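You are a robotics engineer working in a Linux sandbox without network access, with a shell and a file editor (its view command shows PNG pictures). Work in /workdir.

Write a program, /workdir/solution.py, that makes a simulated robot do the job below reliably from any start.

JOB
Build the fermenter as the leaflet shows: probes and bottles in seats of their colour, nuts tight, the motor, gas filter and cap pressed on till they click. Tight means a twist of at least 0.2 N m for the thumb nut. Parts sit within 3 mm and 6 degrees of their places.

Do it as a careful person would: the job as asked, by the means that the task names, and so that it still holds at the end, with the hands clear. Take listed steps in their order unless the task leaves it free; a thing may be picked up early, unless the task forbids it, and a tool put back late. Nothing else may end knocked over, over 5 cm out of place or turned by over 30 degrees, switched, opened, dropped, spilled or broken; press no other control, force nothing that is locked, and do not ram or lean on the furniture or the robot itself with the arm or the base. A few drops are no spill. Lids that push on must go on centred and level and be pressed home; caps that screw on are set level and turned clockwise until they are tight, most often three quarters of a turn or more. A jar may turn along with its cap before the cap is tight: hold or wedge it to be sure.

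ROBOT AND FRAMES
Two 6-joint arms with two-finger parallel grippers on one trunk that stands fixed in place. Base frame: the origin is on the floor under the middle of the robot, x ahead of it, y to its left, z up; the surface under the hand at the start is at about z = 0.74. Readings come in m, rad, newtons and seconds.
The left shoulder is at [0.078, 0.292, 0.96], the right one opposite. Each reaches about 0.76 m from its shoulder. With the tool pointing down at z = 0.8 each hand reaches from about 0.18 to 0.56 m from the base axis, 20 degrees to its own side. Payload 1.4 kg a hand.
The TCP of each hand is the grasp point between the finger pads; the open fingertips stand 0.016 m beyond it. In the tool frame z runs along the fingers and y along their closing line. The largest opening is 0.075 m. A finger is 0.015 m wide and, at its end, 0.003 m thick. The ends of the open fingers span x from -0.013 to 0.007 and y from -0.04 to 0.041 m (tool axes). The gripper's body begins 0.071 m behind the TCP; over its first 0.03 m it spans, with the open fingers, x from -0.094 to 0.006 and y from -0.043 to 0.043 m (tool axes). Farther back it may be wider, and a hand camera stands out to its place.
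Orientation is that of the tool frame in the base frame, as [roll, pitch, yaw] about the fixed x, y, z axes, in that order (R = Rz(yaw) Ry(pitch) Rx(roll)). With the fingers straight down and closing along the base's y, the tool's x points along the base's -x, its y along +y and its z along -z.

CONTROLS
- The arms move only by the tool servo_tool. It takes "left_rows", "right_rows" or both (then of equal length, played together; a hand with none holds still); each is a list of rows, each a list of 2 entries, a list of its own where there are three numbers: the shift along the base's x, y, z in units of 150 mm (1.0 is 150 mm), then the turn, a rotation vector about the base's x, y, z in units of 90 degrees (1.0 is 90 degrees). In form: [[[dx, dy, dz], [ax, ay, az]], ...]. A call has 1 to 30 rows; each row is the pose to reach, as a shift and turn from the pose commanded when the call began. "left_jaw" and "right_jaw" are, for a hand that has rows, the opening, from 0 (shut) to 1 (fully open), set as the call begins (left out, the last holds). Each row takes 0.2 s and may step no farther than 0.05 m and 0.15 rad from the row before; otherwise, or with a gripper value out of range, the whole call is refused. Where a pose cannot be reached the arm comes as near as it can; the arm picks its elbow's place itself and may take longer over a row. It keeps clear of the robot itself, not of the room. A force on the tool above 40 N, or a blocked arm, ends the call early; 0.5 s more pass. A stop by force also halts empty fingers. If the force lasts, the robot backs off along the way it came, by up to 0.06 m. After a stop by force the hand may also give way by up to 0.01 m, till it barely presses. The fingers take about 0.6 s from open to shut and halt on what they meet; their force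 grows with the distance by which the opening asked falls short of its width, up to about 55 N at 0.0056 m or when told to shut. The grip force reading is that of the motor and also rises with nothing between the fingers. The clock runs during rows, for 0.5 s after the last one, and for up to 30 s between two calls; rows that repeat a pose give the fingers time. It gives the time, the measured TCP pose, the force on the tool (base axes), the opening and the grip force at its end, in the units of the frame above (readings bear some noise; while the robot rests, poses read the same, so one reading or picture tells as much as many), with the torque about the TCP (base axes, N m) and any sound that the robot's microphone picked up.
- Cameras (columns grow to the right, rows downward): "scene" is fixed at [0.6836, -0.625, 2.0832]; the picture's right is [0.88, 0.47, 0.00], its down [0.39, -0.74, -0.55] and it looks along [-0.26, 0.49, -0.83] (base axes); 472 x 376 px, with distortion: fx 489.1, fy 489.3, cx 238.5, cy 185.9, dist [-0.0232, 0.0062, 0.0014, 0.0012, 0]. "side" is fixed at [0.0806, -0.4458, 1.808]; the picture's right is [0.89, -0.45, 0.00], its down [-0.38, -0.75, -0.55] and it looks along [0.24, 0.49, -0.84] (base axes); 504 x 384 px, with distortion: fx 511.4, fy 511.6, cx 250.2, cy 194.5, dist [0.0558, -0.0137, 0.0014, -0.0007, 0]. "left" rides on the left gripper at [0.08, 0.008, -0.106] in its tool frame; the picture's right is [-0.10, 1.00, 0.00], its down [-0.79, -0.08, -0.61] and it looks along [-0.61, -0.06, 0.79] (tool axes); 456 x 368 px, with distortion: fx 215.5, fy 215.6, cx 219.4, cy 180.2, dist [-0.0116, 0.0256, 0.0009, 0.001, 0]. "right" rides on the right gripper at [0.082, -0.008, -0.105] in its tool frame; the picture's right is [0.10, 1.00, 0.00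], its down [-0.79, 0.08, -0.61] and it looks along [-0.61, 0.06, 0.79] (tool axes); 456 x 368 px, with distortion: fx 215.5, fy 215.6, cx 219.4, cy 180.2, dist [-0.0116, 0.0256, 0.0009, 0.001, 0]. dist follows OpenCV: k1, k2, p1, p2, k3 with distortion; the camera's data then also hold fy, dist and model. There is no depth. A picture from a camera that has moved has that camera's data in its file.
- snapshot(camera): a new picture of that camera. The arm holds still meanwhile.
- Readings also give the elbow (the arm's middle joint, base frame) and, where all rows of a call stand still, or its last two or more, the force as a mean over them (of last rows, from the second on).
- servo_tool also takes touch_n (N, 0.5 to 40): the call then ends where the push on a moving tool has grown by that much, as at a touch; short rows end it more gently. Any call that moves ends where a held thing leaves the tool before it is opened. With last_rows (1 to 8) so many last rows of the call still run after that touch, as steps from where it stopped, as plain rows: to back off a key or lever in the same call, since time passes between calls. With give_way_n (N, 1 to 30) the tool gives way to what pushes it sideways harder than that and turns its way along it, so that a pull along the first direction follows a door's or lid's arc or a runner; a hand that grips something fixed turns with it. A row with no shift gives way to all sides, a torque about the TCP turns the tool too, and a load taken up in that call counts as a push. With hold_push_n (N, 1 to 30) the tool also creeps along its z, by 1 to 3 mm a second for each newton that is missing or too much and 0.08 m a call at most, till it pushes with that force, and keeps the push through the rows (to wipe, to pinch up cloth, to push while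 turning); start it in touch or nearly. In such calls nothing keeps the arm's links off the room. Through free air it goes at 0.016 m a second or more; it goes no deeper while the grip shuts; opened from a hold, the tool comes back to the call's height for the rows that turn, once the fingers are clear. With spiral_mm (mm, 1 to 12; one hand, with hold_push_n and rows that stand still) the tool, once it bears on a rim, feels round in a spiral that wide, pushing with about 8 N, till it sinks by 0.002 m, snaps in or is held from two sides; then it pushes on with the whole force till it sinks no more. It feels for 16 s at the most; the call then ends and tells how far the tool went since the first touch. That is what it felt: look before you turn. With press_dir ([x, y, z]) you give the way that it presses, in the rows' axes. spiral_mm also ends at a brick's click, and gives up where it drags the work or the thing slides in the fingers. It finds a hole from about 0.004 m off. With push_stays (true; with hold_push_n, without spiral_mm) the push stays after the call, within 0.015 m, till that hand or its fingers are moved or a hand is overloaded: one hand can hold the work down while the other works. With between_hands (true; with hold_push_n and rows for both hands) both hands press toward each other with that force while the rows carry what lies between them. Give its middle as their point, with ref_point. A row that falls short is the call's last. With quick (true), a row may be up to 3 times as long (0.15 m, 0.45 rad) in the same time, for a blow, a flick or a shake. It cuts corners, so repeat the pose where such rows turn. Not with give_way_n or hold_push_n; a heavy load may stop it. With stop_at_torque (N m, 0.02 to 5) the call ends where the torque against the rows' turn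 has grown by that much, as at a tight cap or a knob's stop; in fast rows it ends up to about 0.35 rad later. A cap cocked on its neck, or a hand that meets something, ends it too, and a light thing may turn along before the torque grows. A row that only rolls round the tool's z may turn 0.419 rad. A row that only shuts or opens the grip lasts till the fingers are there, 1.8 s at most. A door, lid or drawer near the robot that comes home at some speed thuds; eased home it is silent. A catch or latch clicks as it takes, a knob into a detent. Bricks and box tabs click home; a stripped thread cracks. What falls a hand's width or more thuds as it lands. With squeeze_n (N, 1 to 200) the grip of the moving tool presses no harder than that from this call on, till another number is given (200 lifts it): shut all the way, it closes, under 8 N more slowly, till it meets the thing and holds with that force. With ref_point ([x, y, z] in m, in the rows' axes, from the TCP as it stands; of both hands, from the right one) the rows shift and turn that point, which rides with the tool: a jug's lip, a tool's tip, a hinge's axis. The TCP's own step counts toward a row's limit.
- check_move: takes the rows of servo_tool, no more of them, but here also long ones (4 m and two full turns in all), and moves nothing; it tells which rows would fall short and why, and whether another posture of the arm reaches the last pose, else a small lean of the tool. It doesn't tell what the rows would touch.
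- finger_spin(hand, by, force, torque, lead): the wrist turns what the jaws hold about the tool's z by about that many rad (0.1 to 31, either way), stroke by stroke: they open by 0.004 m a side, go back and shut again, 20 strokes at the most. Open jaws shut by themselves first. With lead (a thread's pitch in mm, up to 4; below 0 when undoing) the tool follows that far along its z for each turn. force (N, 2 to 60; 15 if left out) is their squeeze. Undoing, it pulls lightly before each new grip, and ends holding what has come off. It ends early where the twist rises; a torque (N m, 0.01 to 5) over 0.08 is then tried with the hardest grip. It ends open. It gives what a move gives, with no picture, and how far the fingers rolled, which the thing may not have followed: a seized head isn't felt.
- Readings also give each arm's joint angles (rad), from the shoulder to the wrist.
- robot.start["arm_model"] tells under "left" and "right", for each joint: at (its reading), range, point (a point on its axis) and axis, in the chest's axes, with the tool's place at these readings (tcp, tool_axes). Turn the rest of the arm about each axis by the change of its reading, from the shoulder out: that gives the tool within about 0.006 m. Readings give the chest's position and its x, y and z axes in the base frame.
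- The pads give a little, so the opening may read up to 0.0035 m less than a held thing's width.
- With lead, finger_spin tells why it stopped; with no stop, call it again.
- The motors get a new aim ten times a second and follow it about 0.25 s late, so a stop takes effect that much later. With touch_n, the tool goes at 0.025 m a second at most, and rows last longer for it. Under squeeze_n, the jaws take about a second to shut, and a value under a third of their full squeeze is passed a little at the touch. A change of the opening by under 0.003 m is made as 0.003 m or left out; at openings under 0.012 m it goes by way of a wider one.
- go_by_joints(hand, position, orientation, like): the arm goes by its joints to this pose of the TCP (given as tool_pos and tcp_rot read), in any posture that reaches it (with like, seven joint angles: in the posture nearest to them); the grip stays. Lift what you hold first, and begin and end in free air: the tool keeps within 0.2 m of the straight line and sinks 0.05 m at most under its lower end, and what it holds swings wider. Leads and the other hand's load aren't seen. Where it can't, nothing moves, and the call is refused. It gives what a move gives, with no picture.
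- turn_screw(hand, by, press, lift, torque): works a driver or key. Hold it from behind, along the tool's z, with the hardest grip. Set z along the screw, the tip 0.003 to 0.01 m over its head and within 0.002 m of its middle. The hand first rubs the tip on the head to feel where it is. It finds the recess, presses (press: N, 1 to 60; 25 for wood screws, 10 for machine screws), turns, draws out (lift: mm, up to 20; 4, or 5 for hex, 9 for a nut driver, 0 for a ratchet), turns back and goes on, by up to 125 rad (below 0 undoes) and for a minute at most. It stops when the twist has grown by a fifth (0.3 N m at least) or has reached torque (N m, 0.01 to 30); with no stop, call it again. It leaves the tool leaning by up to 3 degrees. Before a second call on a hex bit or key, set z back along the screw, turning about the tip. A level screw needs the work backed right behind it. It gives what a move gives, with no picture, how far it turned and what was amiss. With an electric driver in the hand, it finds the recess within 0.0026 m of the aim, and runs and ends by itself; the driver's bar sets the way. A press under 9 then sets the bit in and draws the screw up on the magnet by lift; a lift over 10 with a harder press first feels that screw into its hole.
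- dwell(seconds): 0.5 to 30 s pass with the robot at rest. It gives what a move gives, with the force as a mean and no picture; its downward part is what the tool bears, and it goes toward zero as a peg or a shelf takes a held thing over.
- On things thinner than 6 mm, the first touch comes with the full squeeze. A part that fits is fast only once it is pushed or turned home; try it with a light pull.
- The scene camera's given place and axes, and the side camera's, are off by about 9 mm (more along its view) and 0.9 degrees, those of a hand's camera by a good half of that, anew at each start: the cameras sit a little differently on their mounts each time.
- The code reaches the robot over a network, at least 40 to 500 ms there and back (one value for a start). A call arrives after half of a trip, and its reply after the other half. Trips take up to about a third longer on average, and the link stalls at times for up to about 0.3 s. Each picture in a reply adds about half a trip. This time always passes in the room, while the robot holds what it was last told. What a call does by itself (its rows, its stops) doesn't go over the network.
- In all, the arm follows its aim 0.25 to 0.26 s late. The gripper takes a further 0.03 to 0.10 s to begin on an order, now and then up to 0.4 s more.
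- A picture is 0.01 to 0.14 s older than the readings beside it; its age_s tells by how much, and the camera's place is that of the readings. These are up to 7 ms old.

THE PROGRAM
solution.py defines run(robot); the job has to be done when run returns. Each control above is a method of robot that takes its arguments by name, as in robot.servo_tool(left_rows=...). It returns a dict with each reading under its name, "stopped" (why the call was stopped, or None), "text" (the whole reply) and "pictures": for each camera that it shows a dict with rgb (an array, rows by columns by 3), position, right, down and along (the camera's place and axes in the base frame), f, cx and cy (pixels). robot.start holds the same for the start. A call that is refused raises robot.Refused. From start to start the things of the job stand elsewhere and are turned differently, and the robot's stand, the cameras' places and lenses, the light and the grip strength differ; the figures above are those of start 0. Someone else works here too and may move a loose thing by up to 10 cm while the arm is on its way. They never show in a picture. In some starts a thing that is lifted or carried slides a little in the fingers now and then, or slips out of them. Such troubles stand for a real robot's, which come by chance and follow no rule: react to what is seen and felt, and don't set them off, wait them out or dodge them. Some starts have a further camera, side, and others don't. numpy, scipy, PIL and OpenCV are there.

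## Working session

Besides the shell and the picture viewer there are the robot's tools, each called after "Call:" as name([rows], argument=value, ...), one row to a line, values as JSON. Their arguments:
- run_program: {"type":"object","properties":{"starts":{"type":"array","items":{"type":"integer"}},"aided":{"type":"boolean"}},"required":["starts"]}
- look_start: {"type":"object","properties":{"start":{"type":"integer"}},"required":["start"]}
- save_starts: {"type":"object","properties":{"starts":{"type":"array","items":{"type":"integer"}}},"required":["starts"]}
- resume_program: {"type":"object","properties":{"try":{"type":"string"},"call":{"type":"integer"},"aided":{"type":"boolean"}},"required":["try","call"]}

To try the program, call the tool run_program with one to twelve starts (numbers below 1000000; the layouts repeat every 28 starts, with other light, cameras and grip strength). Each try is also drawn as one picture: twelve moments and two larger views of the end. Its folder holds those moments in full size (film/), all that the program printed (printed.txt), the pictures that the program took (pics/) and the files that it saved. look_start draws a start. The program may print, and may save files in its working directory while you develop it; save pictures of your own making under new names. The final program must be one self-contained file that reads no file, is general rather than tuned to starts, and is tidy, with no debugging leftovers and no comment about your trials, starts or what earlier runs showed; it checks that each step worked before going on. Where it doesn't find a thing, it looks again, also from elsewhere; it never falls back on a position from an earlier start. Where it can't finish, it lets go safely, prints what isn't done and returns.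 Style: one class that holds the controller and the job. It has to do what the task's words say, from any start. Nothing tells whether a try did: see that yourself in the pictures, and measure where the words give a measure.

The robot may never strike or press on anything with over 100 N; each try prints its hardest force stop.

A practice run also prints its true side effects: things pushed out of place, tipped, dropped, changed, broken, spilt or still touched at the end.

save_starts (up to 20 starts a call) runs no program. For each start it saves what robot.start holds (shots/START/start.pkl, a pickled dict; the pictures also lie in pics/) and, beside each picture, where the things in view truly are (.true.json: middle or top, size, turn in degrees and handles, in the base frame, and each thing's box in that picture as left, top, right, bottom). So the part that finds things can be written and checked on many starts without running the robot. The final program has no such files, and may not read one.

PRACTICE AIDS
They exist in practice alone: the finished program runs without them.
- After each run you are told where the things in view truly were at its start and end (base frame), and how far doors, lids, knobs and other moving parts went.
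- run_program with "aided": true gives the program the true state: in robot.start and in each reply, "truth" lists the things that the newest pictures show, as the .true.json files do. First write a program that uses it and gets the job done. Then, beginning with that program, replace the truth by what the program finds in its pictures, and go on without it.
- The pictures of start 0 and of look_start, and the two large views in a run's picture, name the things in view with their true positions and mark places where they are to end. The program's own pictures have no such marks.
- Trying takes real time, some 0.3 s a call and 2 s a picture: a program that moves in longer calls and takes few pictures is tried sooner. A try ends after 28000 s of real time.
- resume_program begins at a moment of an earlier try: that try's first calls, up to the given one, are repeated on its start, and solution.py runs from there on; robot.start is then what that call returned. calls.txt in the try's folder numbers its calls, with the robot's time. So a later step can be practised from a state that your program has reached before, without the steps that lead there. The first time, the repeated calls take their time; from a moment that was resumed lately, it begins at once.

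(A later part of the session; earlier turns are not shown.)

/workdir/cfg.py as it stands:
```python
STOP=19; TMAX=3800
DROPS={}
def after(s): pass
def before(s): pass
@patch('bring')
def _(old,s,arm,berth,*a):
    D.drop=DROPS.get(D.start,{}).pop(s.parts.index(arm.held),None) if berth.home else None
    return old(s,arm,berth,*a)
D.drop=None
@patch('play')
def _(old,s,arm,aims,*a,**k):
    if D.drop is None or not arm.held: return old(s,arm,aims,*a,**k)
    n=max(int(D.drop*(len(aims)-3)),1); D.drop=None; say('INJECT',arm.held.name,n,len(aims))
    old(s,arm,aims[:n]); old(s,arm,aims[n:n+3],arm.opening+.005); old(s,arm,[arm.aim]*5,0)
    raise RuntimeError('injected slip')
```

```bash
cd /workdir && ls && wc -l src/*.py && cat mk.sh && head -3 cfg.py
```

```text
__pycache__
an2.py
an3.py
an4.py
armfit.py
b2.py
bundle.py
cfg.py
cg.py
cj.py
cl.py
coarse.py
coarse20.pkl
coarse27.pkl
coarse35.pkl
cr.py
dev.py
dev2.py
dp.py
e1.py
e2.py
e3.py
e4.py
e5.py
e6.py
e7.py
e8.py
ed.py
ex1.py
ex2.py
ex3.py
ex4.py
ex5.py
ex_base.py
fake.py
fit20.pkl
fit27.pkl
fit35.pkl
fitfinger.py
fk.sh
geo.py
hm.py
hm2.py
ih.py
jf.py
jm.py
kfit.py
kin.py
lay.py
leaf.py
lg.py
lv.sh
lw.sh
mk.sh
mounts.pkl
mv.py
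o1.txt
off.py
old
ov.py
par.json
par0.json
pics
prog.py
ps.py
rc.py
resume.txt
runs
sg.py
sh.sh
sheet.py
shots
sl.py
sm.py
solution.py
src
st.py
st2.py
start0
su.py
sy.py
t.py
t1.py
t2.py
t3.py
t4.py
t5.py
t6.py
t7.pkl
t7.py
t8.py
t9.py
tab.py
tab2.py
tl.py
tools.py
v
    21 src/a_head.py
   162 src/b_math.py
    30 src/c_paints.py
   490 src/d_vision.py
   251 src/e_parts.py
   179 src/f_state.py
   181 src/g_motion.py
   220 src/h_search.py
   629 src/i_job.py
  2163 total
cd /workdir; cat src/*.py > prog.py
if [ "$1" = dev ]; then (echo 'import os; os.environ["OPENBLAS_NUM_THREADS"]="1"'; cat prog.py dev.py dev2.py cfg.py) > solution.py; else cp prog.py solution.py; fi
python -c "import solution"
STOP=19; TMAX=3800
DROPS={}
def after(s): pass
```

```bash
cd /workdir && cat src/a_head.py src/b_math.py src/c_paints.py src/e_parts.py
```

```text
"""Builds the bench fermenter with two soft, imprecise arms.

Every part is known by its shape. The hand cameras fit these shapes to the edges in their
pictures; one Kalman filter turns the fits into the places of the parts, the way a part
sits in the fingers, and the errors of the arms and the cameras.
"""
import contextlib
import itertools
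from types import SimpleNamespace as Record

import cv2
import numpy as np
from numpy.linalg import inv as inverse
from scipy.spatial import ConvexHull
from scipy.spatial.transform import Rotation

MM = 1e-3
DEG = np.pi / 180
TABLE_Z = 0.74
HANDS = ("left", "right")
UP = np.array([0.0, 0.0, 1.0])


# ---------------------------------------------------------------- poses (4x4, singly or stacked)

def length(vectors):
    return np.sqrt(np.square(vectors).sum(-1))


def unit(vectors):
    return vectors / np.maximum(length(vectors), 1e-12)[..., None]


def wrap(angle):
    return (angle + np.pi) % (2 * np.pi) - np.pi


def polar(radius, degrees):
    return radius * np.cos(degrees * DEG), radius * np.sin(degrees * DEG)


def skew(v):
    return np.array([[0, -v[2], v[1]], [v[2], 0, -v[0]], [-v[1], v[0], 0]], float)


def pose(position=(0, 0, 0), turn=(0, 0, 0)):
    """A pose from a position and a rotation vector or matrix."""
    result = np.eye(4)
    result[:3, :3] = turn if np.ndim(turn) == 2 else cv2.Rodrigues(np.array(turn, float))[0]
    result[:3, 3] = position
    return result


def hinge(axis, angles, point=(0, 0, 0)):
    """The moves that turn about an axis through a point."""
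    across = np.zeros((4, 4))
    across[:3, :3] = skew(axis)
    across[:3, 3] = -skew(axis) @ point
    angles = np.asarray(angles)[..., None, None]
    return np.eye(4) + np.sin(angles) * across + (1 - np.cos(angles)) * (across @ across)


def apply(frame, points):
    """Many points in one frame, or one point in many."""
    return np.asarray(points, float) @ frame[..., :3, :3].swapaxes(-1, -2) + frame[..., :3, 3]


def raised(frame, height):
    return pose(UP * height) @ frame


def is_upright(frame):
    return frame[2, 2] > 0.9


def rotation_vector(frame):
    return Rotation.from_matrix(frame[..., :3, :3]).as_rotvec()


def adjoint(frame):
    """Carries a small move (shift, turn) from a frame's own axes to those it is given in."""
    turn = frame[:3, :3]
    return np.block([[turn, skew(frame[:3, 3]) @ turn], [np.zeros((3, 3)), turn]])


def swing(axis, start, end):
    """The angle about an axis from one direction to another."""
    return np.arctan2(np.cross(start, end) @ axis, (start * end).sum(-1) - (start @ axis) * (end @ axis))


def frame_of(node):
    """The pose in the base frame of a node, which has a parent node and a local pose."""
    return np.eye(4) if node is None else frame_of(node.parent) @ node.local


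def doubt(shift, turn, frame=None):
    """The covariance of a pose that is unsure by so many mm and mrad about a frame within it."""
    spread = np.diag(np.r_[np.ones(3) * shift, np.ones(3) * turn] * 1e-3)
    if frame is not None:
        spread = adjoint(frame) @ spread
    return spread @ spread.T


# ---------------------------------------------------------------- arm geometry

JOINTS = [0, 1, 3, 4, 5, 6]
SHOULDER, ELBOW, WRIST = 1, 2, [3, 4, 5]
STIFFNESS = np.array([80.0, 80.0, 80.0, 10.0, 10.0, 10.0])
FRICTION_LAG = np.array([0.004, 0.0, 0.002, 0.014, 0.015, 0.013])
LAG_PER_LEVER = np.array([0.0, 0.05, 0.048, 0.0, 0.0, 0.0])
DROOP_PER_LEVER = np.array([0.0, 0.005, 0.012, 0.0, 0.0, 0.0])
BACKLASH = np.array([0.0016, 0.0, 0.0, 0.0006, 0.0014, 0.001])
SAG_PER_LEVER = np.array([0.0, -0.028, 0.004, -0.082, -0.138, 0.0])
LEAST_BEND = 0.3
HAND_MIDDLE = (-0.044, 0.0, -0.12)


def make_chain(model, chest):
    points = np.array(model["point"])[JOINTS] + chest
    axes = unit(np.array(model["axis"])[JOINTS])
    at, (low, high) = np.array(model["at"])[JOINTS], np.array(model["range"])[JOINTS].T
    tool = pose(np.add(model["tcp"], chest), Rotation.from_matrix(np.transpose(model["tool_axes"])).as_matrix())
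    wrist = points[5] + axes[5] * ((points[4] - points[5]) @ axes[5])
    bend = swing(axes[1], points[2] - points[1], points[3] - points[2])
    low[ELBOW] = at[ELBOW] - bend + LEAST_BEND
    return Record(points=points, axes=axes, at=at, low=low + 0.01, high=high - 0.01, tool=tool, wrist=wrist, bend=bend)


def link_moves(chain, joints):
    turns = (hinge(chain.axes[k], joints[..., k] - chain.at[k], chain.points[k]) for k in range(6))
    return list(itertools.accumulate(turns, np.matmul))


def forward(chain, joints):
    return link_moves(chain, joints)[-1] @ chain.tool


def joint_rates(chain, joints, point):
    """For each joint, how a turn of it shifts a point of the tool and turns the tool."""
    moves = link_moves(chain, joints)
    spot = apply(moves[-1] @ chain.tool, point)
    axes = np.stack([move[..., :3, :3] @ axis for move, axis in zip(moves, chain.axes)], -2)
    levers = np.stack([spot - apply(move, centre) for move, centre in zip(moves, chain.points)], -2)
    return np.concatenate([np.cross(axes, levers), axes], -1)


def backward(chain, tools):
    """The joint angles for tool poses. Out of reach, the elbow comes out at its limit."""
    def solve(tools):
        points, axes = chain.points, chain.axes
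        move = tools @ inverse(chain.tool)
        waist = swing(axes[0], chain.wrist - points[0], apply(move, chain.wrist) - points[0])
        move = hinge(axes[0], -waist, points[0]) @ move
        pitch = swing(axes[1], axes[5], move[..., :3, :3] @ axes[5])
        reach = apply(move, chain.wrist) + apply(hinge(axes[1], pitch), points[3] - chain.wrist) - points[1]
        move = hinge(axes[1], -pitch) @ move
        lean = swing(axes[4], axes[5], move[..., :3, :3] @ axes[5])
        roll = swing(axes[5], axes[4], (hinge(axes[4], -lean) @ move)[..., :3, :3] @ axes[4])
        upper, fore = length(points[2] - points[1]), length(points[3] - points[2])
        cosine = (length(reach) ** 2 - upper ** 2 - fore ** 2) / (2 * upper * fore)
        bend = np.arccos(np.clip(cosine, -1, np.cos(LEAST_BEND)))
        lift = swing(axes[1], points[2] - points[1], reach)
        lift = lift - np.arctan2(fore * np.sin(bend), upper + fore * np.cos(bend))
        bend = bend - chain.bend
        return wrap(chain.at + np.stack([waist, lift, bend, pitch - lift - bend, lean, roll], -1))

    rough = solve(tools)
    return rough + np.clip(rough - solve(forward(chain, rough)), -0.01, 0.01)


def joint_room(chain, joints):
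    return np.minimum(joints - chain.low, chain.high - joints).min(-1)


def even_rows(chain, path, stride):
    """The joint angles, after the first of a path, that step the tool by at most a stride."""
    rows = []
    for start, end in zip(path, path[1:]):
        tools = forward(chain, np.linspace(start, end, 9))
        steps = inverse(tools[:-1]) @ tools[1:]
        longest = max(length(steps[:, :3, 3]).max(), length(rotation_vector(steps)).max() / 3)
        rows.extend(np.linspace(start, end, int(8 * longest / stride) + 2)[1:])
    return np.array(rows)


# ---------------------------------------------------------------- paints

# Colours are (log brightness, red against green, blue against yellow), in pictures scaled so that
# the table shows TABLE_RGB. For each paint: its colour facing up, facing sideways, and the spread.
TABLE_RGB = np.array([0.33, 0.42, 0.53], np.float32)
PAINTS = {
    "unknown": ((-0.7, -0.07, 0.1), (-0.7, -0.07, 0.1), (0.7, 0.15, 0.25)),
    "void": ((-1.0, -0.1, 0.2), (-1.0, -0.1, 0.2), (0.7, 0.15, 0.25)),
    "table": ((-0.8, -0.19, 0.33), (-0.8, -0.19, 0.33), (0.3, 0.05, 0.08)),
    "paper": ((-0.5, -0.06, 0.06), (-0.6, -0.06, 0.06), (0.35, 0.05, 0.09)),
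    "white": ((-0.37, -0.06, 0.06), (-0.64, -0.07, 0.09), (0.28, 0.05, 0.08)),
    "glass": ((-0.25, -0.1, 0.11), (-0.58, -0.12, 0.14), (0.22, 0.05, 0.08)),
    "steel": ((-0.6, -0.08, 0.1), (-0.9, -0.09, 0.13), (0.38, 0.05, 0.09)),
    "chrome": ((-0.6, -0.08, 0.1), (-0.9, -0.12, 0.19), (0.42, 0.06, 0.11)),
    "black": ((-1.54, -0.07, 0.1), (-1.8, -0.06, 0.08), (0.3, 0.07, 0.11)),
    "robot": ((-1.45, -0.07, 0.1), (-1.7, -0.07, 0.1), (0.35, 0.07, 0.1)),
    "hole": ((-1.6, -0.13, 0.2), (-1.6, -0.13, 0.2), (0.5, 0.12, 0.2)),
    "red": ((-1.0, 0.85, -0.52), (-1.5, 0.81, -0.46), (0.35, 0.22, 0.18)),
    "maroon": ((-1.9, 0.6, -0.35), (-2.0, 0.6, -0.35), (0.5, 0.45, 0.3)),
    "orange": ((-0.82, 0.71, -0.8), (-1.2, 0.65, -0.69), (0.3, 0.14, 0.18)),
    "yellow": ((-0.76, 0.17, -0.92), (-0.97, 0.17, -0.88), (0.3, 0.09, 0.2)),
    "gold": ((-0.95, 0.2, -0.79), (-1.45, 0.12, -0.65), (0.42, 0.11, 0.22)),
    "beige": ((-0.6, 0.02, -0.2), (-0.95, 0.0, -0.15), (0.35, 0.06, 0.11)),
    "green": ((-1.2, -0.75, -0.11), (-1.38, -0.7, -0.12), (0.3, 0.17, 0.13)),
    "blue": ((-1.06, -0.32, 0.89), (-1.35, -0.28, 0.81), (0.3, 0.1, 0.16)),
}
PAINT = {name: number for number, name in enumerate(PAINTS)}
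PAINT_TOP, PAINT_SIDE, PAINT_SPREAD = np.array(list(PAINTS.values()), np.float32).transpose(1, 0, 2)


# ---------------------------------------------------------------- the hand

FULL_OPENING = 75 * MM
PINCH = np.array([-2.5, 0, 4]) * MM
CROWDING_COST = np.array([0, 0.3, 1, 3, 8, 20, 500])
WOBBLE = doubt(0.5, 2)
RUNG = 30 * MM
RUNGS = np.array([pose(UP * RUNG)] + [pose((*polar(10 * MM, angle), RUNG)) for angle in range(0, 360, 60)])
DETOUR_COST = 7
CALLS_IN_STEP = 12
ATTEMPTS = 8
SPINS = np.arange(0, 360, 15) * DEG
TRIALS = np.array([(0, 0)] * 2 + [polar(0.55 * np.sqrt(k), 137.5 * k) for k in range(1, 11)]) * MM
TRUNK_MIDDLE, TRUNK_GUARD = (0, 0, 0.828), (0.169, 0.456, 0.036)
TRUNK_VEIL = make_shape(blocks=[(box(-85, 167, -454, 454, 55, 121), "void")])
FLOOR_VEIL = make_shape(blocks=[(box(-400, -210, -1000, 1000, -1, 0), "unknown")])
CAMERA_BODY = np.array([(x, y, z) for x, y, z in np.mgrid[-14:15:7, -14:15:7, -28:1:7].reshape(3, -1).T
                        if y == -14 or z == 0 or abs(x) == y == 14]) * MM
SIGHT_LINE = np.linspace((70, 0, -88), (18, 0, -8), 9) * MM


def pointing(heading, tilt):
    """The attitude of a tool that leans from straight down toward a heading, its camera behind."""
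    return hinge(UP, heading) @ hinge((0, 1, 0), np.pi - np.asarray(tilt))


def lifted(tools, height):
    """Tool poses higher up, in the plane of the fingers; close to the trunk, which overhangs the table, also
    farther out."""
    tools = raised(tools, height)
    tools[..., :2, 3] -= height * tools[..., 2:3, 1] * tools[..., :2, 1]
    tools[..., 0, 3] += np.clip(0.195 - tools[..., 0, 3], 0, 0.6 * height)
    return tools


def finger_shape(opening):
    tip = [(6, 0, 14.7), (6, 2.5, 14.7), (-3.3, 0, 16), (-3.3, 2, 16)]
    middle = [(6, 0, -12), (6, 7.3, -12), (-11.2, 0, 9.9), (-11.2, 2.5, 9.9)]
    root = [(6, 0, -50.6), (6, 23.4, -50.6), (-58.8, 0, -60), (-58.8, 22, -60), (6, 0, -60), (6, 23, -60)]
    return make_shape(blocks=[(np.add(corners, (0, opening / MM / 2, 0)) * (1, side, 1), "robot")
                              for corners in (tip + middle, middle + root) for side in (-1, 1)])


def palm_shape(opening):
    inner, outer = opening / MM / 2 - 1, opening / MM / 2 + 25
    return make_shape(blocks=[(box(-94, 7, -48, 48, -100, -52), "void"), (box(-30, 7, inner, outer, -62, -44), "void"),
                              (box(-30, 7, -outer, -inner, -62, -44), "void")])


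def finger_back(z):
    """Where the back of a finger is, in mm along the tool's x, at so many mm along its z."""
    return np.interp(z, (-44, -38, -25, -12, 0, 10, 16), (-94, -68, -43, -29, -18, -11, -3))


def hand_points(opening, camera):
    """Points on the fingers, palm, wrist and camera, each with the share of a margin that it
    should keep above what lies under it."""
    points = []
    for z in (16, 13, 10, 5, 0, -6, -12, -18, -25, -31, -38, -44, -56):
        back, thickness = finger_back(z), np.interp(z, (-50, -12, 16), (23.5, 7.3, 2.3))
        xs = np.linspace(back, 6 if z < 16 else 2, int((6 - back) / 9) + 2)
        points += [(x, side * (opening / MM / 2 + y), z) for x in xs for y in (0, thickness) for side in (-1, 1)]
    points += itertools.product((-94, -60, -27, 6), (-46, -23, 0, 23, 46), (-54, -85))
    points += [(*np.add(polar(40, a), (-44, 0)), z) for a in range(0, 360, 45) for z in range(-120, -281, -32)]
    points += [(x, camera[1, 3] / MM * x / 80, -114) for x in range(10, 75, 8)]
    points = np.vstack([np.array(points) * MM, apply(camera, CAMERA_BODY)])
    return points, np.clip((5 * MM - points[:, 2]) / (50 * MM), 0, 1)


def sleeve(start, end, radius):
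    """Points around a straight link."""
    around = hinge(unit(end - start), np.arange(8) * 45 * DEG)[:, :3, :3] @ unit(np.cross(end - start, UP)) * radius
    return np.vstack([spot + around for spot in np.linspace(start, end, int(length(end - start) / 0.03) + 2)])


def scatter(frames, points):
    """Many points in each of many frames."""
    return points @ frames[:, :3, :3].swapaxes(1, 2) + frames[:, None, :3, 3]


def crowding(reliefs, spots, shares=1.0):
    """For each set of spots, the cost of the narrowest margin around the things that it breaks."""
    broken = spots[..., 2:] < heights_at(reliefs, spots) + np.outer(shares, MARGINS).astype(np.float32)
    return CROWDING_COST[broken.any(1).sum(1)]


# ---------------------------------------------------------------- the parts (mm, degrees, newtons)

POSTS = [polar(77.9, angle) for angle in (0, 110, -110)]
PORTS = {paint: polar(36, 72 * k) for k, paint in enumerate(("red", "green", "blue", "yellow", "black"))}
SEATS = {"orange": (55.3, 110), "blue": (55.3, -110), "black": (-65.8, -112.8)}
RACK_HOLES = 0, -45, -90, -135, -180
WIDE_HOLE, RACK_PLATE = 45, 20
DECK, RACK_TOP, HEAD_TOP, PORT_TOP, BOSS_TOP, POST_TOP = 14.3, 120.3, 10.8, 22, 30, 148.3
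LEVELS = TABLE_Z + np.array([0, DECK, RACK_TOP, 134.6]) * MM


def bottle_shape(paint):
    return make_shape([stack((18, 52.5, "white"), ((18, 11.2), 60.5, "white"), (13.5, 76, paint))])


SHAPES = {
    "robot": make_shape([stack((48, 250, "robot"), at=(60, y), foot=119) for y in (-300, 300)],
                        [(box(-85, 163, -450, 450, 55, 119), "robot")]),
    "leaflet": make_shape(blocks=[([(x, y, z) for x, z in ((0, 5.5), (2, 4), (150.6, 265.5), (152.6, 264))
                                    for y in (-210, 210)], "paper")]),
    "base": make_shape([tube(60.4, 65.7, DECK, 41, "black"), tube(11.2, 15.4, DECK, 34.2, "black", SEATS["black"])]
                       + [tube(18.5, 22.3, DECK, 34.1, paint, SEATS[paint]) for paint in ("orange", "blue")]
                       + [stack((3.9, POST_TOP, "steel"), at=post, foot=DECK) for post in POSTS],
                       [(box(-87.5, 97.3, -135.2, 134.6, 5.3, DECK), "white")]),
    "rack": make_shape([disc(14.6, RACK_TOP, "steel", (0, WIDE_HOLE))],
                       [(box(-24, 24, -206.8, 72.8, 100.3, RACK_TOP), "white"),
                        (box(-24, 24, -206.8, -201.6, 3.7, 100.3), "white"),
                        (box(-24, 24, 67.6, 72.8, 3.7, 100.3), "white"), (box(-34, 34, -206.8, 72.8, 0, 3.7), "white")]),
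    "vessel": make_shape([tube(53.6, 58.1, 96.9, 105, "glass")]),
    "cage": make_shape([tube(43.1, 49.6, 1.5, 2.5, "steel"), tube(43.1, 49.6, 86, 87.6, "steel")]),
    "ring": make_shape([(0, 0, [(59, 0, "red"), (62.8, 0, "red"), (62.8, 16, "red"), (51.9, 16, "red"),
                                (51.9, 10, "maroon"), (59, 10, "maroon"), (59, 0, "maroon")])]),
    "head": make_shape([tube(14.35, 18.85, HEAD_TOP, BOSS_TOP, "steel"), disc(14.35, HEAD_TOP, "void")]
                       + [tube(5.4, 10.35, HEAD_TOP, PORT_TOP, paint, at) for paint, at in PORTS.items()]
                       + [disc(5.4, HEAD_TOP, "void", at) for at in PORTS.values()]
                       + [disc(4.8, HEAD_TOP, "hole", post) for post in POSTS],
                       [([(*np.add(at, polar(radius, angle)), z) for z in (0, HEAD_TOP)
                          for at, radius, step in [((0, 0), 63.9, 10)] + [(post, 13.2, 20) for post in POSTS]
                          for angle in range(0, 360, step)], "steel")]),
    "nut": make_shape([(0, 0, [(r, z, "gold") for r, z in ((4.7, 0), (8.5, 0), (8.5, 8.5), (13.2, 8.5), (13.2, 19),
                                                           (4.7, 19), (4.7, 0))])]),
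    "stirrer": make_shape([stack((8.2, 8.6, "chrome"), (3, 96.5, "chrome"), (13.6, 112.4, "chrome"),
                                 (17.9, 134, "chrome"), (5.7, 144, "gold"))]),
    "yellow probe": make_shape([stack((2.4, 90.5, "steel"), (8.8, 120, "yellow"))]),
    "blue probe": make_shape([stack((4.9, 100.5, "steel"), (8.8, 131.6, "blue"), (4.7, 140, "gold"))]),
    "black tube": make_shape([stack((3, 108.4, "steel"), (8.8, 131.5, "black"), (2.6, 142, "steel"))]),
    "green tube": make_shape([stack((4.6, 17, "steel"), (3, 106.4, "steel"), (8.8, 135.7, "green"),
                                    (2.8, 146, "steel"))]),
    "condenser": make_shape([stack((4.6, 24.3, "steel"), (8.8, 43.4, "red"), (11, 86.4, "steel"),
                                   ((11, 8.9), 89.4, "steel"), (5.9, 100, "steel"))]),
    "motor": make_shape([stack((16, 12.3, "steel"), (19.6, 51.3, "black"), ((19.6, 13.9), 56.8, "black"),
                               (7.9, 57, "steel"))]),
    "cap": make_shape([(0, 0, [(0, 12, "maroon"), (6.3, 12, "maroon"), (6.3, 0, "maroon"), (11.85, 0, "red"),
                               (11.85, 17.2, "red"), (0, 17.2, "red")])]),
    "filter": make_shape([(0, 0, [(0, 0, "white"), (7.8, 0, "white"), (7.8, 14, "white"), (13, 14, "white"),
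                                  (13, 20.5, "white"), (11.1, 24.4, "white"), (7, 24.4, "green"),
                                  (2.1, 24.4, "white"), (2.1, 35, "white"), (0, 35, "white")])]),
    "acid bottle": bottle_shape("orange"),
    "alkali bottle": bottle_shape("blue"),
    "vial": make_shape([stack((10.9, 42, "beige"), ((10.9, 7.5), 48.7, "beige"), (9.3, 64, "black"))]),
}


def resting(shape, slope):
    """The pose, on a level surface, of a shape that touches it with its axis at a slope in degrees."""
    turn = pose(turn=(0, (90 - slope) * DEG, 0))
    return pose((-apply(turn, shape.centre)[0], 0, -apply(turn, shape.points)[:, 2].min())) @ turn


def step(name, parent, seat, gates, pinch, width, wall=0, tilts=(-20, 50), weight=0.2, lies=(), hangs=0,
         foot=0, spare=18, release=7, clear=0, drop=0, aim=0.3, keyed=False, reversible=False, sways=False,
         loose=False, clicks=False):
    """One step of the leaflet.

    seat: where the part's foot ends, in the frame of its parent.
    gates: the narrow places on the way there, as (height on the part, height on the parent).
    pinch, width, wall: the height, thickness and distance from the axis of what the fingers take.
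    tilts: how far the hand may lean against the axis of the standing part.
    lies: the slopes of its axis at which it can rest, other than upright.
    hangs, foot: the height of the collar by which it hangs in the rack, and of a foot that can catch there.
    spare, release: how much wider than the part the fingers open to take it and to let it go.
    clear: a height on the parent that the part has to pass over.
    drop: how far it slides by itself at the end, where the fingers can't follow.
    aim: how exactly it has to meet a gate.
    keyed, reversible: whether it fits one way round only, and whether it is the same upside down.
    sways: whether it is apt to sway about its foot as the fingers close.
    loose, clicks: whether it has to be centred in a wide seat, and whether it has to click.
    """
    return Record(name=name, parent=parent, seat=np.array(seat) * MM, gates=np.array(gates) * MM, pinch=pinch * MM,
                  width=width * MM, wall=wall * MM, tilts=tilts, weight=weight, hangs=hangs * MM, foot=foot * MM,
                  spare=spare * MM, release=release * MM, clear=clear * MM, drop=drop * MM, aim=aim * MM,
                  keyed=keyed, reversible=reversible, sways=sways, loose=loose, clicks=clicks,
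                  lies=[resting(SHAPES[name], slope) for slope in lies])


def probe_step(name, paint, collar, pinch, slope, width=17.6, **others):
    return step(name, "head", (*PORTS[paint], PORT_TOP - collar), [(0, PORT_TOP)], pinch, width, tilts=(-20, 55),
                hangs=collar, lies=[slope], **others)


LEAFLET = [
    step("vessel", "base", (0, 0, DECK), [(0, 41)], 98, 6, wall=55.5, tilts=(-10, 40), weight=3.6, lies=[0],
         clear=POST_TOP, aim=0.8, loose=True),
    step("cage", "vessel", (0, 0, 5), [(0, 105)], 89, 5.5, wall=46.8, tilts=(-10, 55), weight=0.6, lies=[0], drop=25,
         release=4, aim=1.2, reversible=True, loose=True),
    step("ring", "vessel", (0, 0, 93), [(0, 101)], 17, 11, wall=57.4, tilts=(-10, 35)),
    step("head", "base", (0, 0, 123.8), [(0, POST_TOP)], 30, 37.7, tilts=(0, 35), weight=3.3, spare=4.5, release=4.5,
         aim=0.5, keyed=True),
    *[step("nut", "base", (*post, 141.4), [(0, POST_TOP)], 18, 27, lies=[35, 0, -90]) for post in POSTS],
    step("stirrer", "head", (0, 0, BOSS_TOP - 112.4), [(0, BOSS_TOP), (96.5, BOSS_TOP)], 129, 36, weight=0.8,
         hangs=112.4, lies=[4], aim=0.4),
    probe_step("yellow probe", "yellow", 90.5, 115, 4),
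    probe_step("green tube", "green", 106.4, 132, 2.3, foot=17),
    probe_step("black tube", "black", 108.4, 128, 3),
    probe_step("blue probe", "blue", 100.5, 128, 2.2),
    step("motor", "stirrer", (0, 0, 134), [(0, 144)], 42, 39.5, weight=1.0, clicks=True, lies=[0, -90]),
    probe_step("condenser", "red", 24.3, 103, 0, width=11.8, spare=6.5, sways=True),
    step("cap", "condenser", (0, 0, 89.4), [(0, 100)], 16, 23.7, clicks=True, lies=[0, -90]),
    step("filter", "green tube", (0, 0, 135.7), [(0, 146)], 21, 26, clicks=True, lies=[22, 0, -42]),
    step("acid bottle", "base", (*SEATS["orange"], DECK), [(0, 34.1)], 74.5, 27, weight=0.5, lies=[0]),
    step("alkali bottle", "base", (*SEATS["blue"], DECK), [(0, 34.1)], 74.5, 27, weight=0.5, lies=[0]),
    step("vial", "base", (*SEATS["black"], DECK), [(0, 34.1)], 62, 19.5, lies=[0]),
]
SQUEEZE, LIGHT_PUSH, FIRM_PUSH = 40, 3.5, 29
THREAD_PITCH, THREAD_LENGTH = 1.25 * MM, 7.6 * MM
TIGHT_TWIST, SLIPPING_TWIST = 0.4, 0.3
SEARCH_ORDER = ["base", "rack", "leaflet", "condenser", "yellow probe", "green tube", "blue probe", "black tube",
                "ring", "head", "vessel", "cage", "acid bottle", "alkali bottle", "motor", "stirrer", "vial", "filter",
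                "cap", "nut"]


def grips(part, upright, waist=None):
    """The poses of the tool in a part's frame in which it can be held, and the drawback of each."""
    upright = upright or part.wall > 0
    tilts = range(part.tilts[0], part.tilts[1] + 1, 5) if upright else range(-180, 180, 6)
    sides = (-part.wall, part.wall) if part.wall else (0,)
    headings = range(0, 360, 18) if part.keyed else (0,)
    pinch, width = waist or (part.pinch if upright else part.pinch - 3 * MM, part.width)
    choices = list(itertools.product(tilts, (0,) if upright else (0, 4, 8), sides, headings))
    tools = np.array([pose((0, side, pinch)) @ pointing(heading * DEG, tilt * DEG) @ pose(-PINCH - UP * shy * MM)
                      for tilt, shy, side, heading in choices])
    drawbacks = np.array([min(((tilt - 8) / 18) ** 2, 5) + shy / 3 for tilt, shy, _, _ in choices])
    if waist:
        drawbacks += abs(pinch - 0.6 * SHAPES[part.name].height) / (10 * MM) + 40 * MM / width
    x, y, z = np.moveaxis(scatter(inverse(tools), SHAPES[part.name].points) / MM, -1, 0)
    fouled = (x < 7) & (x > finger_back(z) - 1) & (z < np.where(abs(y) > width / MM / 2 + 2.5, 17, -48))
    usable = upright | ~fouled.any(1)
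    return tools[usable], drawbacks[usable]


def waists(shape):
    """Further places at which a turned shape can be held once it has fallen, as (height, width)."""
    r0, z0, r1, z1 = shape.bands[:, 2:6].T
    for height in np.arange(7 * MM, shape.height - 3 * MM, max(shape.height / 10, 6 * MM)):
        yield height, 2 * np.maximum(r0, r1)[abs(z0 + z1 - 2 * height) < abs(z1 - z0) + 12 * MM].max()


def make_berth(parent, local, gates=(), clear=0.0, home=False):
    """A place to put a part, with its gates as (height on the part, lift at which it is met)."""
    gates = [(height, level - height - local[2, 3]) for height, level in gates]
    rise = max(clear - local[2, 3], 10 * MM, *(entry for _, entry in gates)) + 13 * MM
    allowance = min([7 * MM] + [0.42 * entry for _, entry in gates])
    return Record(parent=parent, local=local, gates=gates, rise=rise, allowance=allowance, home=home, spin=0, felt=0)
```

```bash
cd /workdir && sed -n 1,330p src/i_job.py
```

```text
    # ------------------------------------------------------------ planning

    def named(self, name):
        return next(thing for thing in self.things if thing.name == name)

    def home_berth(self, thing):
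        part = thing.part
        return make_berth(self.named(part.parent), pose(part.seat), part.gates, part.clear, home=True)

    def final_frame(self, thing):
        return self.final_frame(self.named(thing.part.parent)) @ pose(thing.part.seat) if thing.part else frame_of(thing)

    def rack_berths(self, thing):
        taken = [other.local[1, 3] for other in self.parts if other.known and other.parent is self.rack]
        holes = [hole * MM for hole in ([WIDE_HOLE] if thing.name == "stirrer" else RACK_HOLES)]
        gates = [(height, RACK_TOP * MM) for height, _ in thing.part.gates]
        return [make_berth(self.rack, pose((0, hole, RACK_TOP * MM - thing.part.hangs)), gates)
                for hole in holes if all(abs(hole - y) > 20 * MM for y in taken)]

    def table_berths(self, thing, reliefs, attitude=np.eye(4)):
        """Free places on the table: some between the arms and some near the thing."""
        seats = self.random.uniform((-0.2, -0.6, 0), (0.2, 0.55, 0), (1500, 3))
        spots, radius = apply(frame_of(self.base), seats), length(apply(attitude, thing.shape.skin)[:, :2]).max()
        rim = np.array([(*polar(radius * share, angle), 0) for share in (0.5, 1) for angle in range(0, 360, 30)])
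        free = heights_at(reliefs[..., -1], spots[:, None] + rim).max(1) < TABLE_Z + MM
        free &= spots[:, 0] - radius > 0.2
        shared = np.max([length(spots - arm.chain.points[0]) for arm in self.arms], 0)
        berths = []
        for distance, count in ((shared, 10), (length(spots - frame_of(thing)[:3, 3]), 6)):
            for _ in range(count):
                if free.any():
                    seat = seats[np.where(free, distance, np.inf).argmin()]
                    free &= length(seats - seat) > 0.04
                    berths.append(make_berth(self.base, pose(seat, UP * self.random.uniform(1.6, 4.7)) @ attitude))
        return berths

    def handling_costs(self, arm, frames, holds, rise, opening, reliefs):
        """The cost of holding a part at a pose and above it, for each hold and each of some poses."""
        tools = (frames @ holds[:, None]).reshape(-1, 4, 4)
        costs = np.where((tools[:, 2, 2] < 0.05) & (abs(tools[:, 2, 1]) < 0.45), 0, np.inf)
        for lift in (rise, 0, rise / 2):
            left = np.flatnonzero(np.isfinite(costs))
            if len(left):
                here = self.awkwardness(arm, lifted(tools[left], lift), opening, reliefs)
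                costs[left] = np.maximum(costs[left], here)
        return costs.reshape(len(holds), len(frames))

    def berthing_costs(self, arm, thing, berth, holds, reliefs, width=None):
        part = thing.part
        spins, drop = SPINS[:1] if berth.home and part.keyed else SPINS, part.drop * berth.home
        return self.handling_costs(arm, raised(frame_of(berth), drop) @ hinge(UP, spins), holds, berth.rise - drop,
                                   (width or part.width) + part.release, reliefs)

    def rise_from_rest(self, thing):
        """How far a thing has to be lifted to come clear of where it rests."""
        if thing.parent is self.rack:
            return thing.part.hangs + 12 * MM
        home = self.home_berth(thing)
        if home.parent.known and length(self.place_in(home, thing)[:2]) < 10 * MM:
            return home.rise
        return 30 * MM

    def takings(self, thing, frame, rise, reliefs, waist=None, cramped=False):
        """For each arm and hold, the least cost of taking a thing at a pose, and the turn about it that does so.
        In a cramped place the fingers open less, and may come at a small thing aslant."""
        part = thing.part
        (holds, drawbacks), (pinch, width) = grips(part, is_upright(frame), waist), waist or (part.pinch, part.width)
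        spins = np.arange(0, 360, 360 if part.keyed else 7.5 if cramped else 15)
        rolls = np.arange(-24, 25, 8) if cramped and thing.shape.reach < 30 * MM else [0]
        spins, rolls = np.transpose(list(itertools.product(spins, rolls)))
        turns = hinge(UP, spins * DEG) @ hinge((1, 0, 0), rolls * DEG, UP * pinch)
        opening = width + (min(part.spare, 9 * MM) if cramped else part.spare)
        costs = np.array([self.handling_costs(arm, frame @ turns, holds, rise, opening, reliefs) for arm in self.arms])
        costs += drawbacks[:, None] + np.square(rolls / 12) + 2 * cramped
        costs += self.whim * (1 + np.cos(3 * spins * DEG + self.random.uniform(0, 2 * np.pi, (2, 1, 1))))
        return Record(holds=holds, costs=costs.min(2), cost=costs.min(initial=np.inf), turns=turns[costs.argmin(2)],
                      width=width, opening=opening)

    def takings_from_rest(self, thing, reliefs, waist=None):
        if any(arm.held is thing for arm in self.arms):
            costs = np.array([[0 if arm.held else np.inf] for arm in self.arms])
            return Record(holds=inverse(thing.local)[None], costs=costs, cost=0, turns=hinge(UP, np.zeros((2, 1))),
                          width=thing.width, opening=None)
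        place = thing, frame_of(thing), self.rise_from_rest(thing), reliefs, waist
        roomy = self.takings(*place)
        return roomy.cost >= DETOUR_COST and cheapest([roomy, self.takings(*place, cramped=True)]) or roomy

    def best_move(self, thing, takings, berth, reliefs, *further):
        costs = takings.costs.copy()
        for (arm, cost), stop in itertools.product(zip(self.arms, costs), [berth, *further]):
            left = np.isfinite(cost)
            if left.any():
                cost[left] += self.berthing_costs(arm, thing, stop, takings.holds[left], reliefs, takings.width).min(1)
        side, hold = np.unravel_index(costs.argmin(), costs.shape)
        return Record(cost=costs.min(), arm=self.arms[side], hold=takings.turns[side, hold] @ takings.holds[hold],
                      width=takings.width, opening=takings.opening, berth=berth)

    def plan(self, thing):
        """The arm, the hold and the berth for a thing's next move: home, or where it can be taken anew."""
        reliefs = self.reliefs(thing)
        takings = self.takings_from_rest(thing, reliefs)
        best = self.best_move(thing, takings, self.home_berth(thing), reliefs)
        best = self.plan_detour(thing, takings, reliefs, best)
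        fallen = takings.opening and not is_upright(frame_of(thing)) and not thing.part.wall
        if fallen and (takings.cost > 2 * DETOUR_COST or best.cost == np.inf):
            others = [self.takings_from_rest(thing, reliefs, waist) for waist in waists(thing.shape)]
            for takings in sorted(others, key=lambda takings: takings.cost)[:2]:
                best = self.plan_detour(thing, takings, reliefs, best)
        return best

    def plan_detour(self, thing, takings, reliefs, best):
        """Betters a move, if it can, by one that leaves the thing in the rack or on the table, more upright."""
        part, home, uprightness = thing.part, self.home_berth(thing), frame_of(thing)[2, 2]
        attitudes = [np.eye(4), *part.lies[:1], resting(thing.shape, -20), *part.lies[-1:]]
        least = takings.cost + DETOUR_COST + 2
        for attitude in attitudes[:1 + (uprightness < 0.9) + 2 * (uprightness < -0.5)]:
            if best.cost <= least:
                break
            stands = is_upright(attitude)
            holds = grips(part, stands)[0]
            onward = np.array([self.berthing_costs(arm, thing, home, holds, reliefs).min(1) for arm in self.arms])
            if not stands:
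                detours = np.where(holds[:, 2, 2] < -0.5, 3, 6) - 3 * min(attitude[2, 2], 0)
                onward = np.minimum(onward, DETOUR_COST * detours)
            berths = self.rack_berths(thing) if part.hangs and stands else self.table_berths(thing, reliefs, attitude)
            for berth in berths:
                if best.cost < least + onward.min():
                    break
                move = self.best_move(thing, takings, berth, reliefs)
                if move.cost < best.cost:
                    anew = self.takings(thing, frame_of(berth), berth.rise, reliefs)
                    move.cost += DETOUR_COST + min((anew.costs + onward).min(), 15 * DETOUR_COST)
                    best = cheapest([best, move])
        return best

    def plan_ahead(self, thing):
        """A move out of a place where the growing fermenter would keep the hands from a thing, if that pays."""
        later = self.reliefs(thing, self.parts[:self.parts.index(thing)])
        staying = self.takings_from_rest(thing, later).costs.min()
        if staying < 2 * DETOUR_COST:
            return None
        reliefs = self.reliefs(thing)
        takings = self.takings_from_rest(thing, reliefs)
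        if not takings.costs.min() + DETOUR_COST < staying:
            return None
        moves = [self.best_move(thing, takings, berth, reliefs) for berth in self.table_berths(thing, reliefs)]
        for move in moves:
            move.cost += self.takings(thing, frame_of(move.berth), move.berth.rise, later).costs.min()
        return cheapest(move for move in moves if move.cost < staying)

    def plan_fishing(self, nut):
        """A move that sets the tip of a probe into the bore of a nut, and the berth to which it then draws the nut."""
        reliefs, frame, ends = self.reliefs(nut), frame_of(nut), []
        for distance, angle in itertools.product((0.05, 0.08, 0.12, 0.17), range(0, 360, 20)):
            end = pose((*polar(distance, angle), 0)) @ frame
            if heights_at(reliefs[..., 4], np.linspace(frame, end, 20)[3:, :3, 3]).max() < TABLE_Z + MM:
                berth = make_berth(None, pose((*end[:2, 3], TABLE_Z + 6 * MM)))
                ends.append(Record(berth=berth, cost=self.takings(nut, end, RUNG, reliefs).costs.min() + 40 * distance))
        bore = make_berth(None, pose((*frame[:2, 3], TABLE_Z + 6 * MM)), [(0, TABLE_Z + nut.shape.height)])
        bore.parent, bore.local = nut, inverse(frame) @ bore.local
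        moves = []
        for probe in (thing for thing in map(self.named, ("yellow probe", "black tube")) if thing.known):
            reliefs = self.reliefs(probe)
            takings = self.takings_from_rest(probe, reliefs)
            for end in sorted(ends, key=lambda end: end.cost)[:6]:
                move = self.best_move(probe, takings, bore, reliefs, end.berth)
                moves.append(Record(probe=probe, move=move, end=end.berth, cost=move.cost + end.cost))
        return cheapest(moves)

    # ------------------------------------------------------------ taking and putting

    def take(self, thing, move):
        arm, part, rise = move.arm, thing.part, self.rise_from_rest(thing)

        def goal(lift=0.0):
            return lifted(frame_of(thing) @ move.hold, lift)

        def excess(tool):
            return apply(tool - goal(), PINCH)[2]

        def miss(tool):
            return apply(tool - goal(max(excess(tool), 0)), PINCH)[:2]

        over = self.height_over(thing, goal()) + 14 * MM
        self.travel(arm, goal(over + 22 * MM), move.opening)
        self.look(arm)
        thing.doubted = thing.missed
        require(not thing.missed, "it is not where it was")
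        self.check_reach(arm, goal(), 3 * MM)
        if move.opening < move.width + 10 * MM:
            self.slide(arm, goal(over + 3 * MM))
            self.look(arm)
            self.steer(arm, miss, 0.7 * MM)
        self.slide(arm, goal(), 7 * MM)
        if abs(excess(frame_of(arm.tool))) > 1.8 * MM:
            self.dip(arm, PINCH, excess(frame_of(arm.tool)))
        if excess(frame_of(arm.tool)) > 6 * MM:
            self.snags.append(goal())
            raise RuntimeError("the hand met something")
        self.steer(arm, miss, MM)
        if abs(excess(frame_of(arm.tool))) > 2.5 * MM:
            self.dip(arm, PINCH, excess(frame_of(arm.tool)))
        self.set_jaws(arm, 0, SQUEEZE)
        thing.width = move.width
        require(self.is_gripped(arm, thing) and arm.opening < move.width + 3 * MM, "the fingers missed it")
        slip = pose(-PINCH) @ inverse(frame_of(arm.tool)) @ goal() @ pose(PINCH)
        pinch = pose(PINCH + slip[:3, 3] * (1, 0, 1), rotation_vector(slip) * (0, 1, 0))
        grip, rest = move.hold @ pose(PINCH), make_berth(thing.parent, thing.local)
        sway = doubt(0, (0, 60 * part.sways, 0), pose(UP * part.hangs / 2, grip[:3, :3]))
        self.attach(thing, arm.tool, pinch @ inverse(grip), doubt(0.7, (25, 8 if part.sways else 25, 25), grip) + sway)
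        arm.held, thing.play = thing, doubt((3, 0.5, 3), (30, 90, 30), grip)
        self.lift(arm, rest, rise)

    def lift(self, arm, rest, rise):
        """Lifts what was just gripped, with its foot through the rack's hole or out from under the trunk if need
        be. If it catches, it is left where it rests."""
        thing, part = arm.held, arm.held.part
        outward = np.clip(0.18 - apply(frame_of(thing), thing.shape.skin)[:, 0].min(), 0, 0.06)
        clear, entry = pose((outward, 0, rise)) @ frame_of(arm.tool), part.hangs - part.foot - RACK_PLATE * MM
        exits = (self.enter(arm, rest, part.foot, entry, trial, -1) for trial in range(len(TRIALS)))
        if rest.parent is not self.rack or not part.foot or any(exits):
            self.slide(arm, clear, 15 * MM, free=False)
        if clear[2, 3] - frame_of(arm.tool)[2, 3] > 16 * MM:
            self.lower(arm, rest, 0)
            self.let_go(arm, rest)
            raise RuntimeError("it catches on something")
        self.check_hold(arm)

    def height_over(self, thing, tool):
        return apply(frame_of(thing), thing.shape.skin)[:, 2].max() - apply(tool, PINCH)[2]

    def is_gripped(self, arm, thing):
        return arm.opening > max(thing.width - 5 * MM, MM)

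    def check_hold(self, arm):
        """Sees that a thing is still held and how it sits in the fingers, even if it has slid or swung far."""
        thing = arm.held
        require(self.is_gripped(arm, thing), "it slipped out of the fingers")
        view = self.look(arm)
        if thing.missed:
            slips = self.random.normal(0, (8 * MM, MM, 8 * MM, 0.15, 0.6, 0.15), (80, 6)) * np.c_[0:1:80j]
            holds = [pose(PINCH + slip[:3], slip[3:]) @ pose(-PINCH) @ thing.local for slip in slips]
            others = self.scene(view, thing)
            fits = [fit_shape(view, thing.shape, frame_of(arm.tool) @ hold, thing.play, others) for hold in holds]
            scores = [fit.support * fit.evidence / (fit.evidence + 4) for fit in fits]
            require(scores[0] > 0.17 or max(scores) > 0.45, "it does not show in the fingers as it should")
            if max(scores) > max(scores[0] + 0.2, 0.45):
                best = np.argmax(scores)
                self.attach(thing, arm.tool, holds[best] @ pose(*fits[best].move.reshape(2, 3)), thing.play / 4)
                self.observe(arm, view, thing)

    def put(self, arm, berth):
        self.bring(arm, berth)
        if berth.gates:
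            self.check_hold(arm)
            self.thread(arm, berth, lambda: self.seat(arm, berth))
        else:
            self.look(arm)
            self.seat(arm, berth)
        self.let_go(arm, berth)

    def spin_costs(self, arm, berth):
        """The cost of each spin at which the held part can be set into a berth, with some allowance for its hold."""
        holds = np.array([raised(inverse(arm.held.local), lift) for lift in (0, 3 * MM)])
        costs = self.berthing_costs(arm, arm.held, berth, holds, self.reliefs()).min(0)
        require(np.isfinite(costs.min()), "it can't be put there as it is held")
        return costs

    def bring(self, arm, berth):
        berth.spin, self.clicked = SPINS[self.spin_costs(arm, berth).argmin()], False
        self.travel(arm, self.tool_over(berth, arm.held, berth.rise))

    def thread(self, arm, berth, finish):
        """Takes the held part through the gates of a berth, the last one again and again till a finish succeeds."""
        for gate in berth.gates:
            entries = (self.enter(arm, berth, *gate, trial) for trial in range(len(TRIALS)))
            require(any(entered and (gate is not berth.gates[-1] or finish()) for entered in entries),
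                    "it would not go in")

    def tool_over(self, berth, thing, lift):
        return raised(frame_of(berth), lift) @ hinge(UP, berth.spin) @ inverse(thing.local)

    def place_in(self, berth, thing):
        return (frame_of(thing) - frame_of(berth))[:3, 3]

    def enter(self, arm, berth, height, entry, trial, way=1):
        """Tries to get the held part down (or up) through a narrow place. The wrist aims it, in later trials a
        little aside or for the height at which it was felt to stop. Then the shoulder alone dips it, since the
        other joints stick exactly where they are."""
        thing = arm.held
        keyed, spot = berth.home and thing.part.keyed, apply(thing.local, UP * height)
        aside, contact = TRIALS[trial] * (1 + self.whim % 1.5), entry + way * berth.felt * (trial % 2)

        def miss(tool):
            place = inverse(frame_of(berth)) @ tool @ thing.local
            sweep = joint_rates(arm.chain, arm.joints, spot)[SHOULDER, :3] @ frame_of(berth)[:3, :3]
            landing = apply(place, UP * height) - sweep * (place[2, 3] - contact) / sweep[2]
            return np.r_[landing[:2] - aside, [0.08 * rotation_vector(place)[2]] * keyed]

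        def gap():
            return way * (self.place_in(berth, thing)[2] - entry)

        require(frame_of(thing)[2, 2] > np.cos(20 * DEG), "it has turned in the fingers")
        if not 0 < gap() < 25 * MM or frame_of(thing)[2, 2] < np.cos(3.5 * DEG):
            self.slide(arm, self.tool_over(berth, thing, entry + way * 11 * MM), free=False)
        for tolerance in (2 * MM, 3.5 * MM):
            depth = way * (gap() - 5 * MM - max(berth.felt, 0))
            if abs(depth) > tolerance:
                self.dip(arm, spot, depth - 2.5 * MM * (depth < 0))
        if way > 0 and trial % 3 < 2 - (trial > 2):
            self.steer(arm, miss, 1.2 * MM, WRIST[:2 + keyed])
            self.check_hold(arm)
        self.steer(arm, miss, thing.part.aim, WRIST[:2 + keyed])
        self.dip(arm, spot, way * (gap() + 7 * MM))
        berth.felt = np.clip(gap() + MM, -4 * MM, 4 * MM)
        return gap() < -2.5 * MM

    def dip(self, arm, spot, depth):
        """Lowers a point of the tool by the shoulder alone."""
        change = -depth / joint_rates(arm.chain, arm.joints, spot)[SHOULDER, 2] * np.eye(6)[SHOULDER]
        shares = np.r_[np.linspace(0, 1, int(abs(depth) / (4 * MM)) + 2)[1:], 1, 1]
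        self.play(arm, self.aims_for(arm, arm.joints, np.sign(change)) + np.outer(shares, change))

    def lower(self, arm, berth, lift):
        """Slides the held part down to a lift over a berth, in stages too short for the soft arm to press hard
        on anything. Returns whether the part kept up."""
        height, stage = self.place_in(berth, arm.held)[2], 14 * MM
        while height > lift:
            height, stage = height - stage if height - stage > lift + 5 * MM else lift, 28 * MM
```

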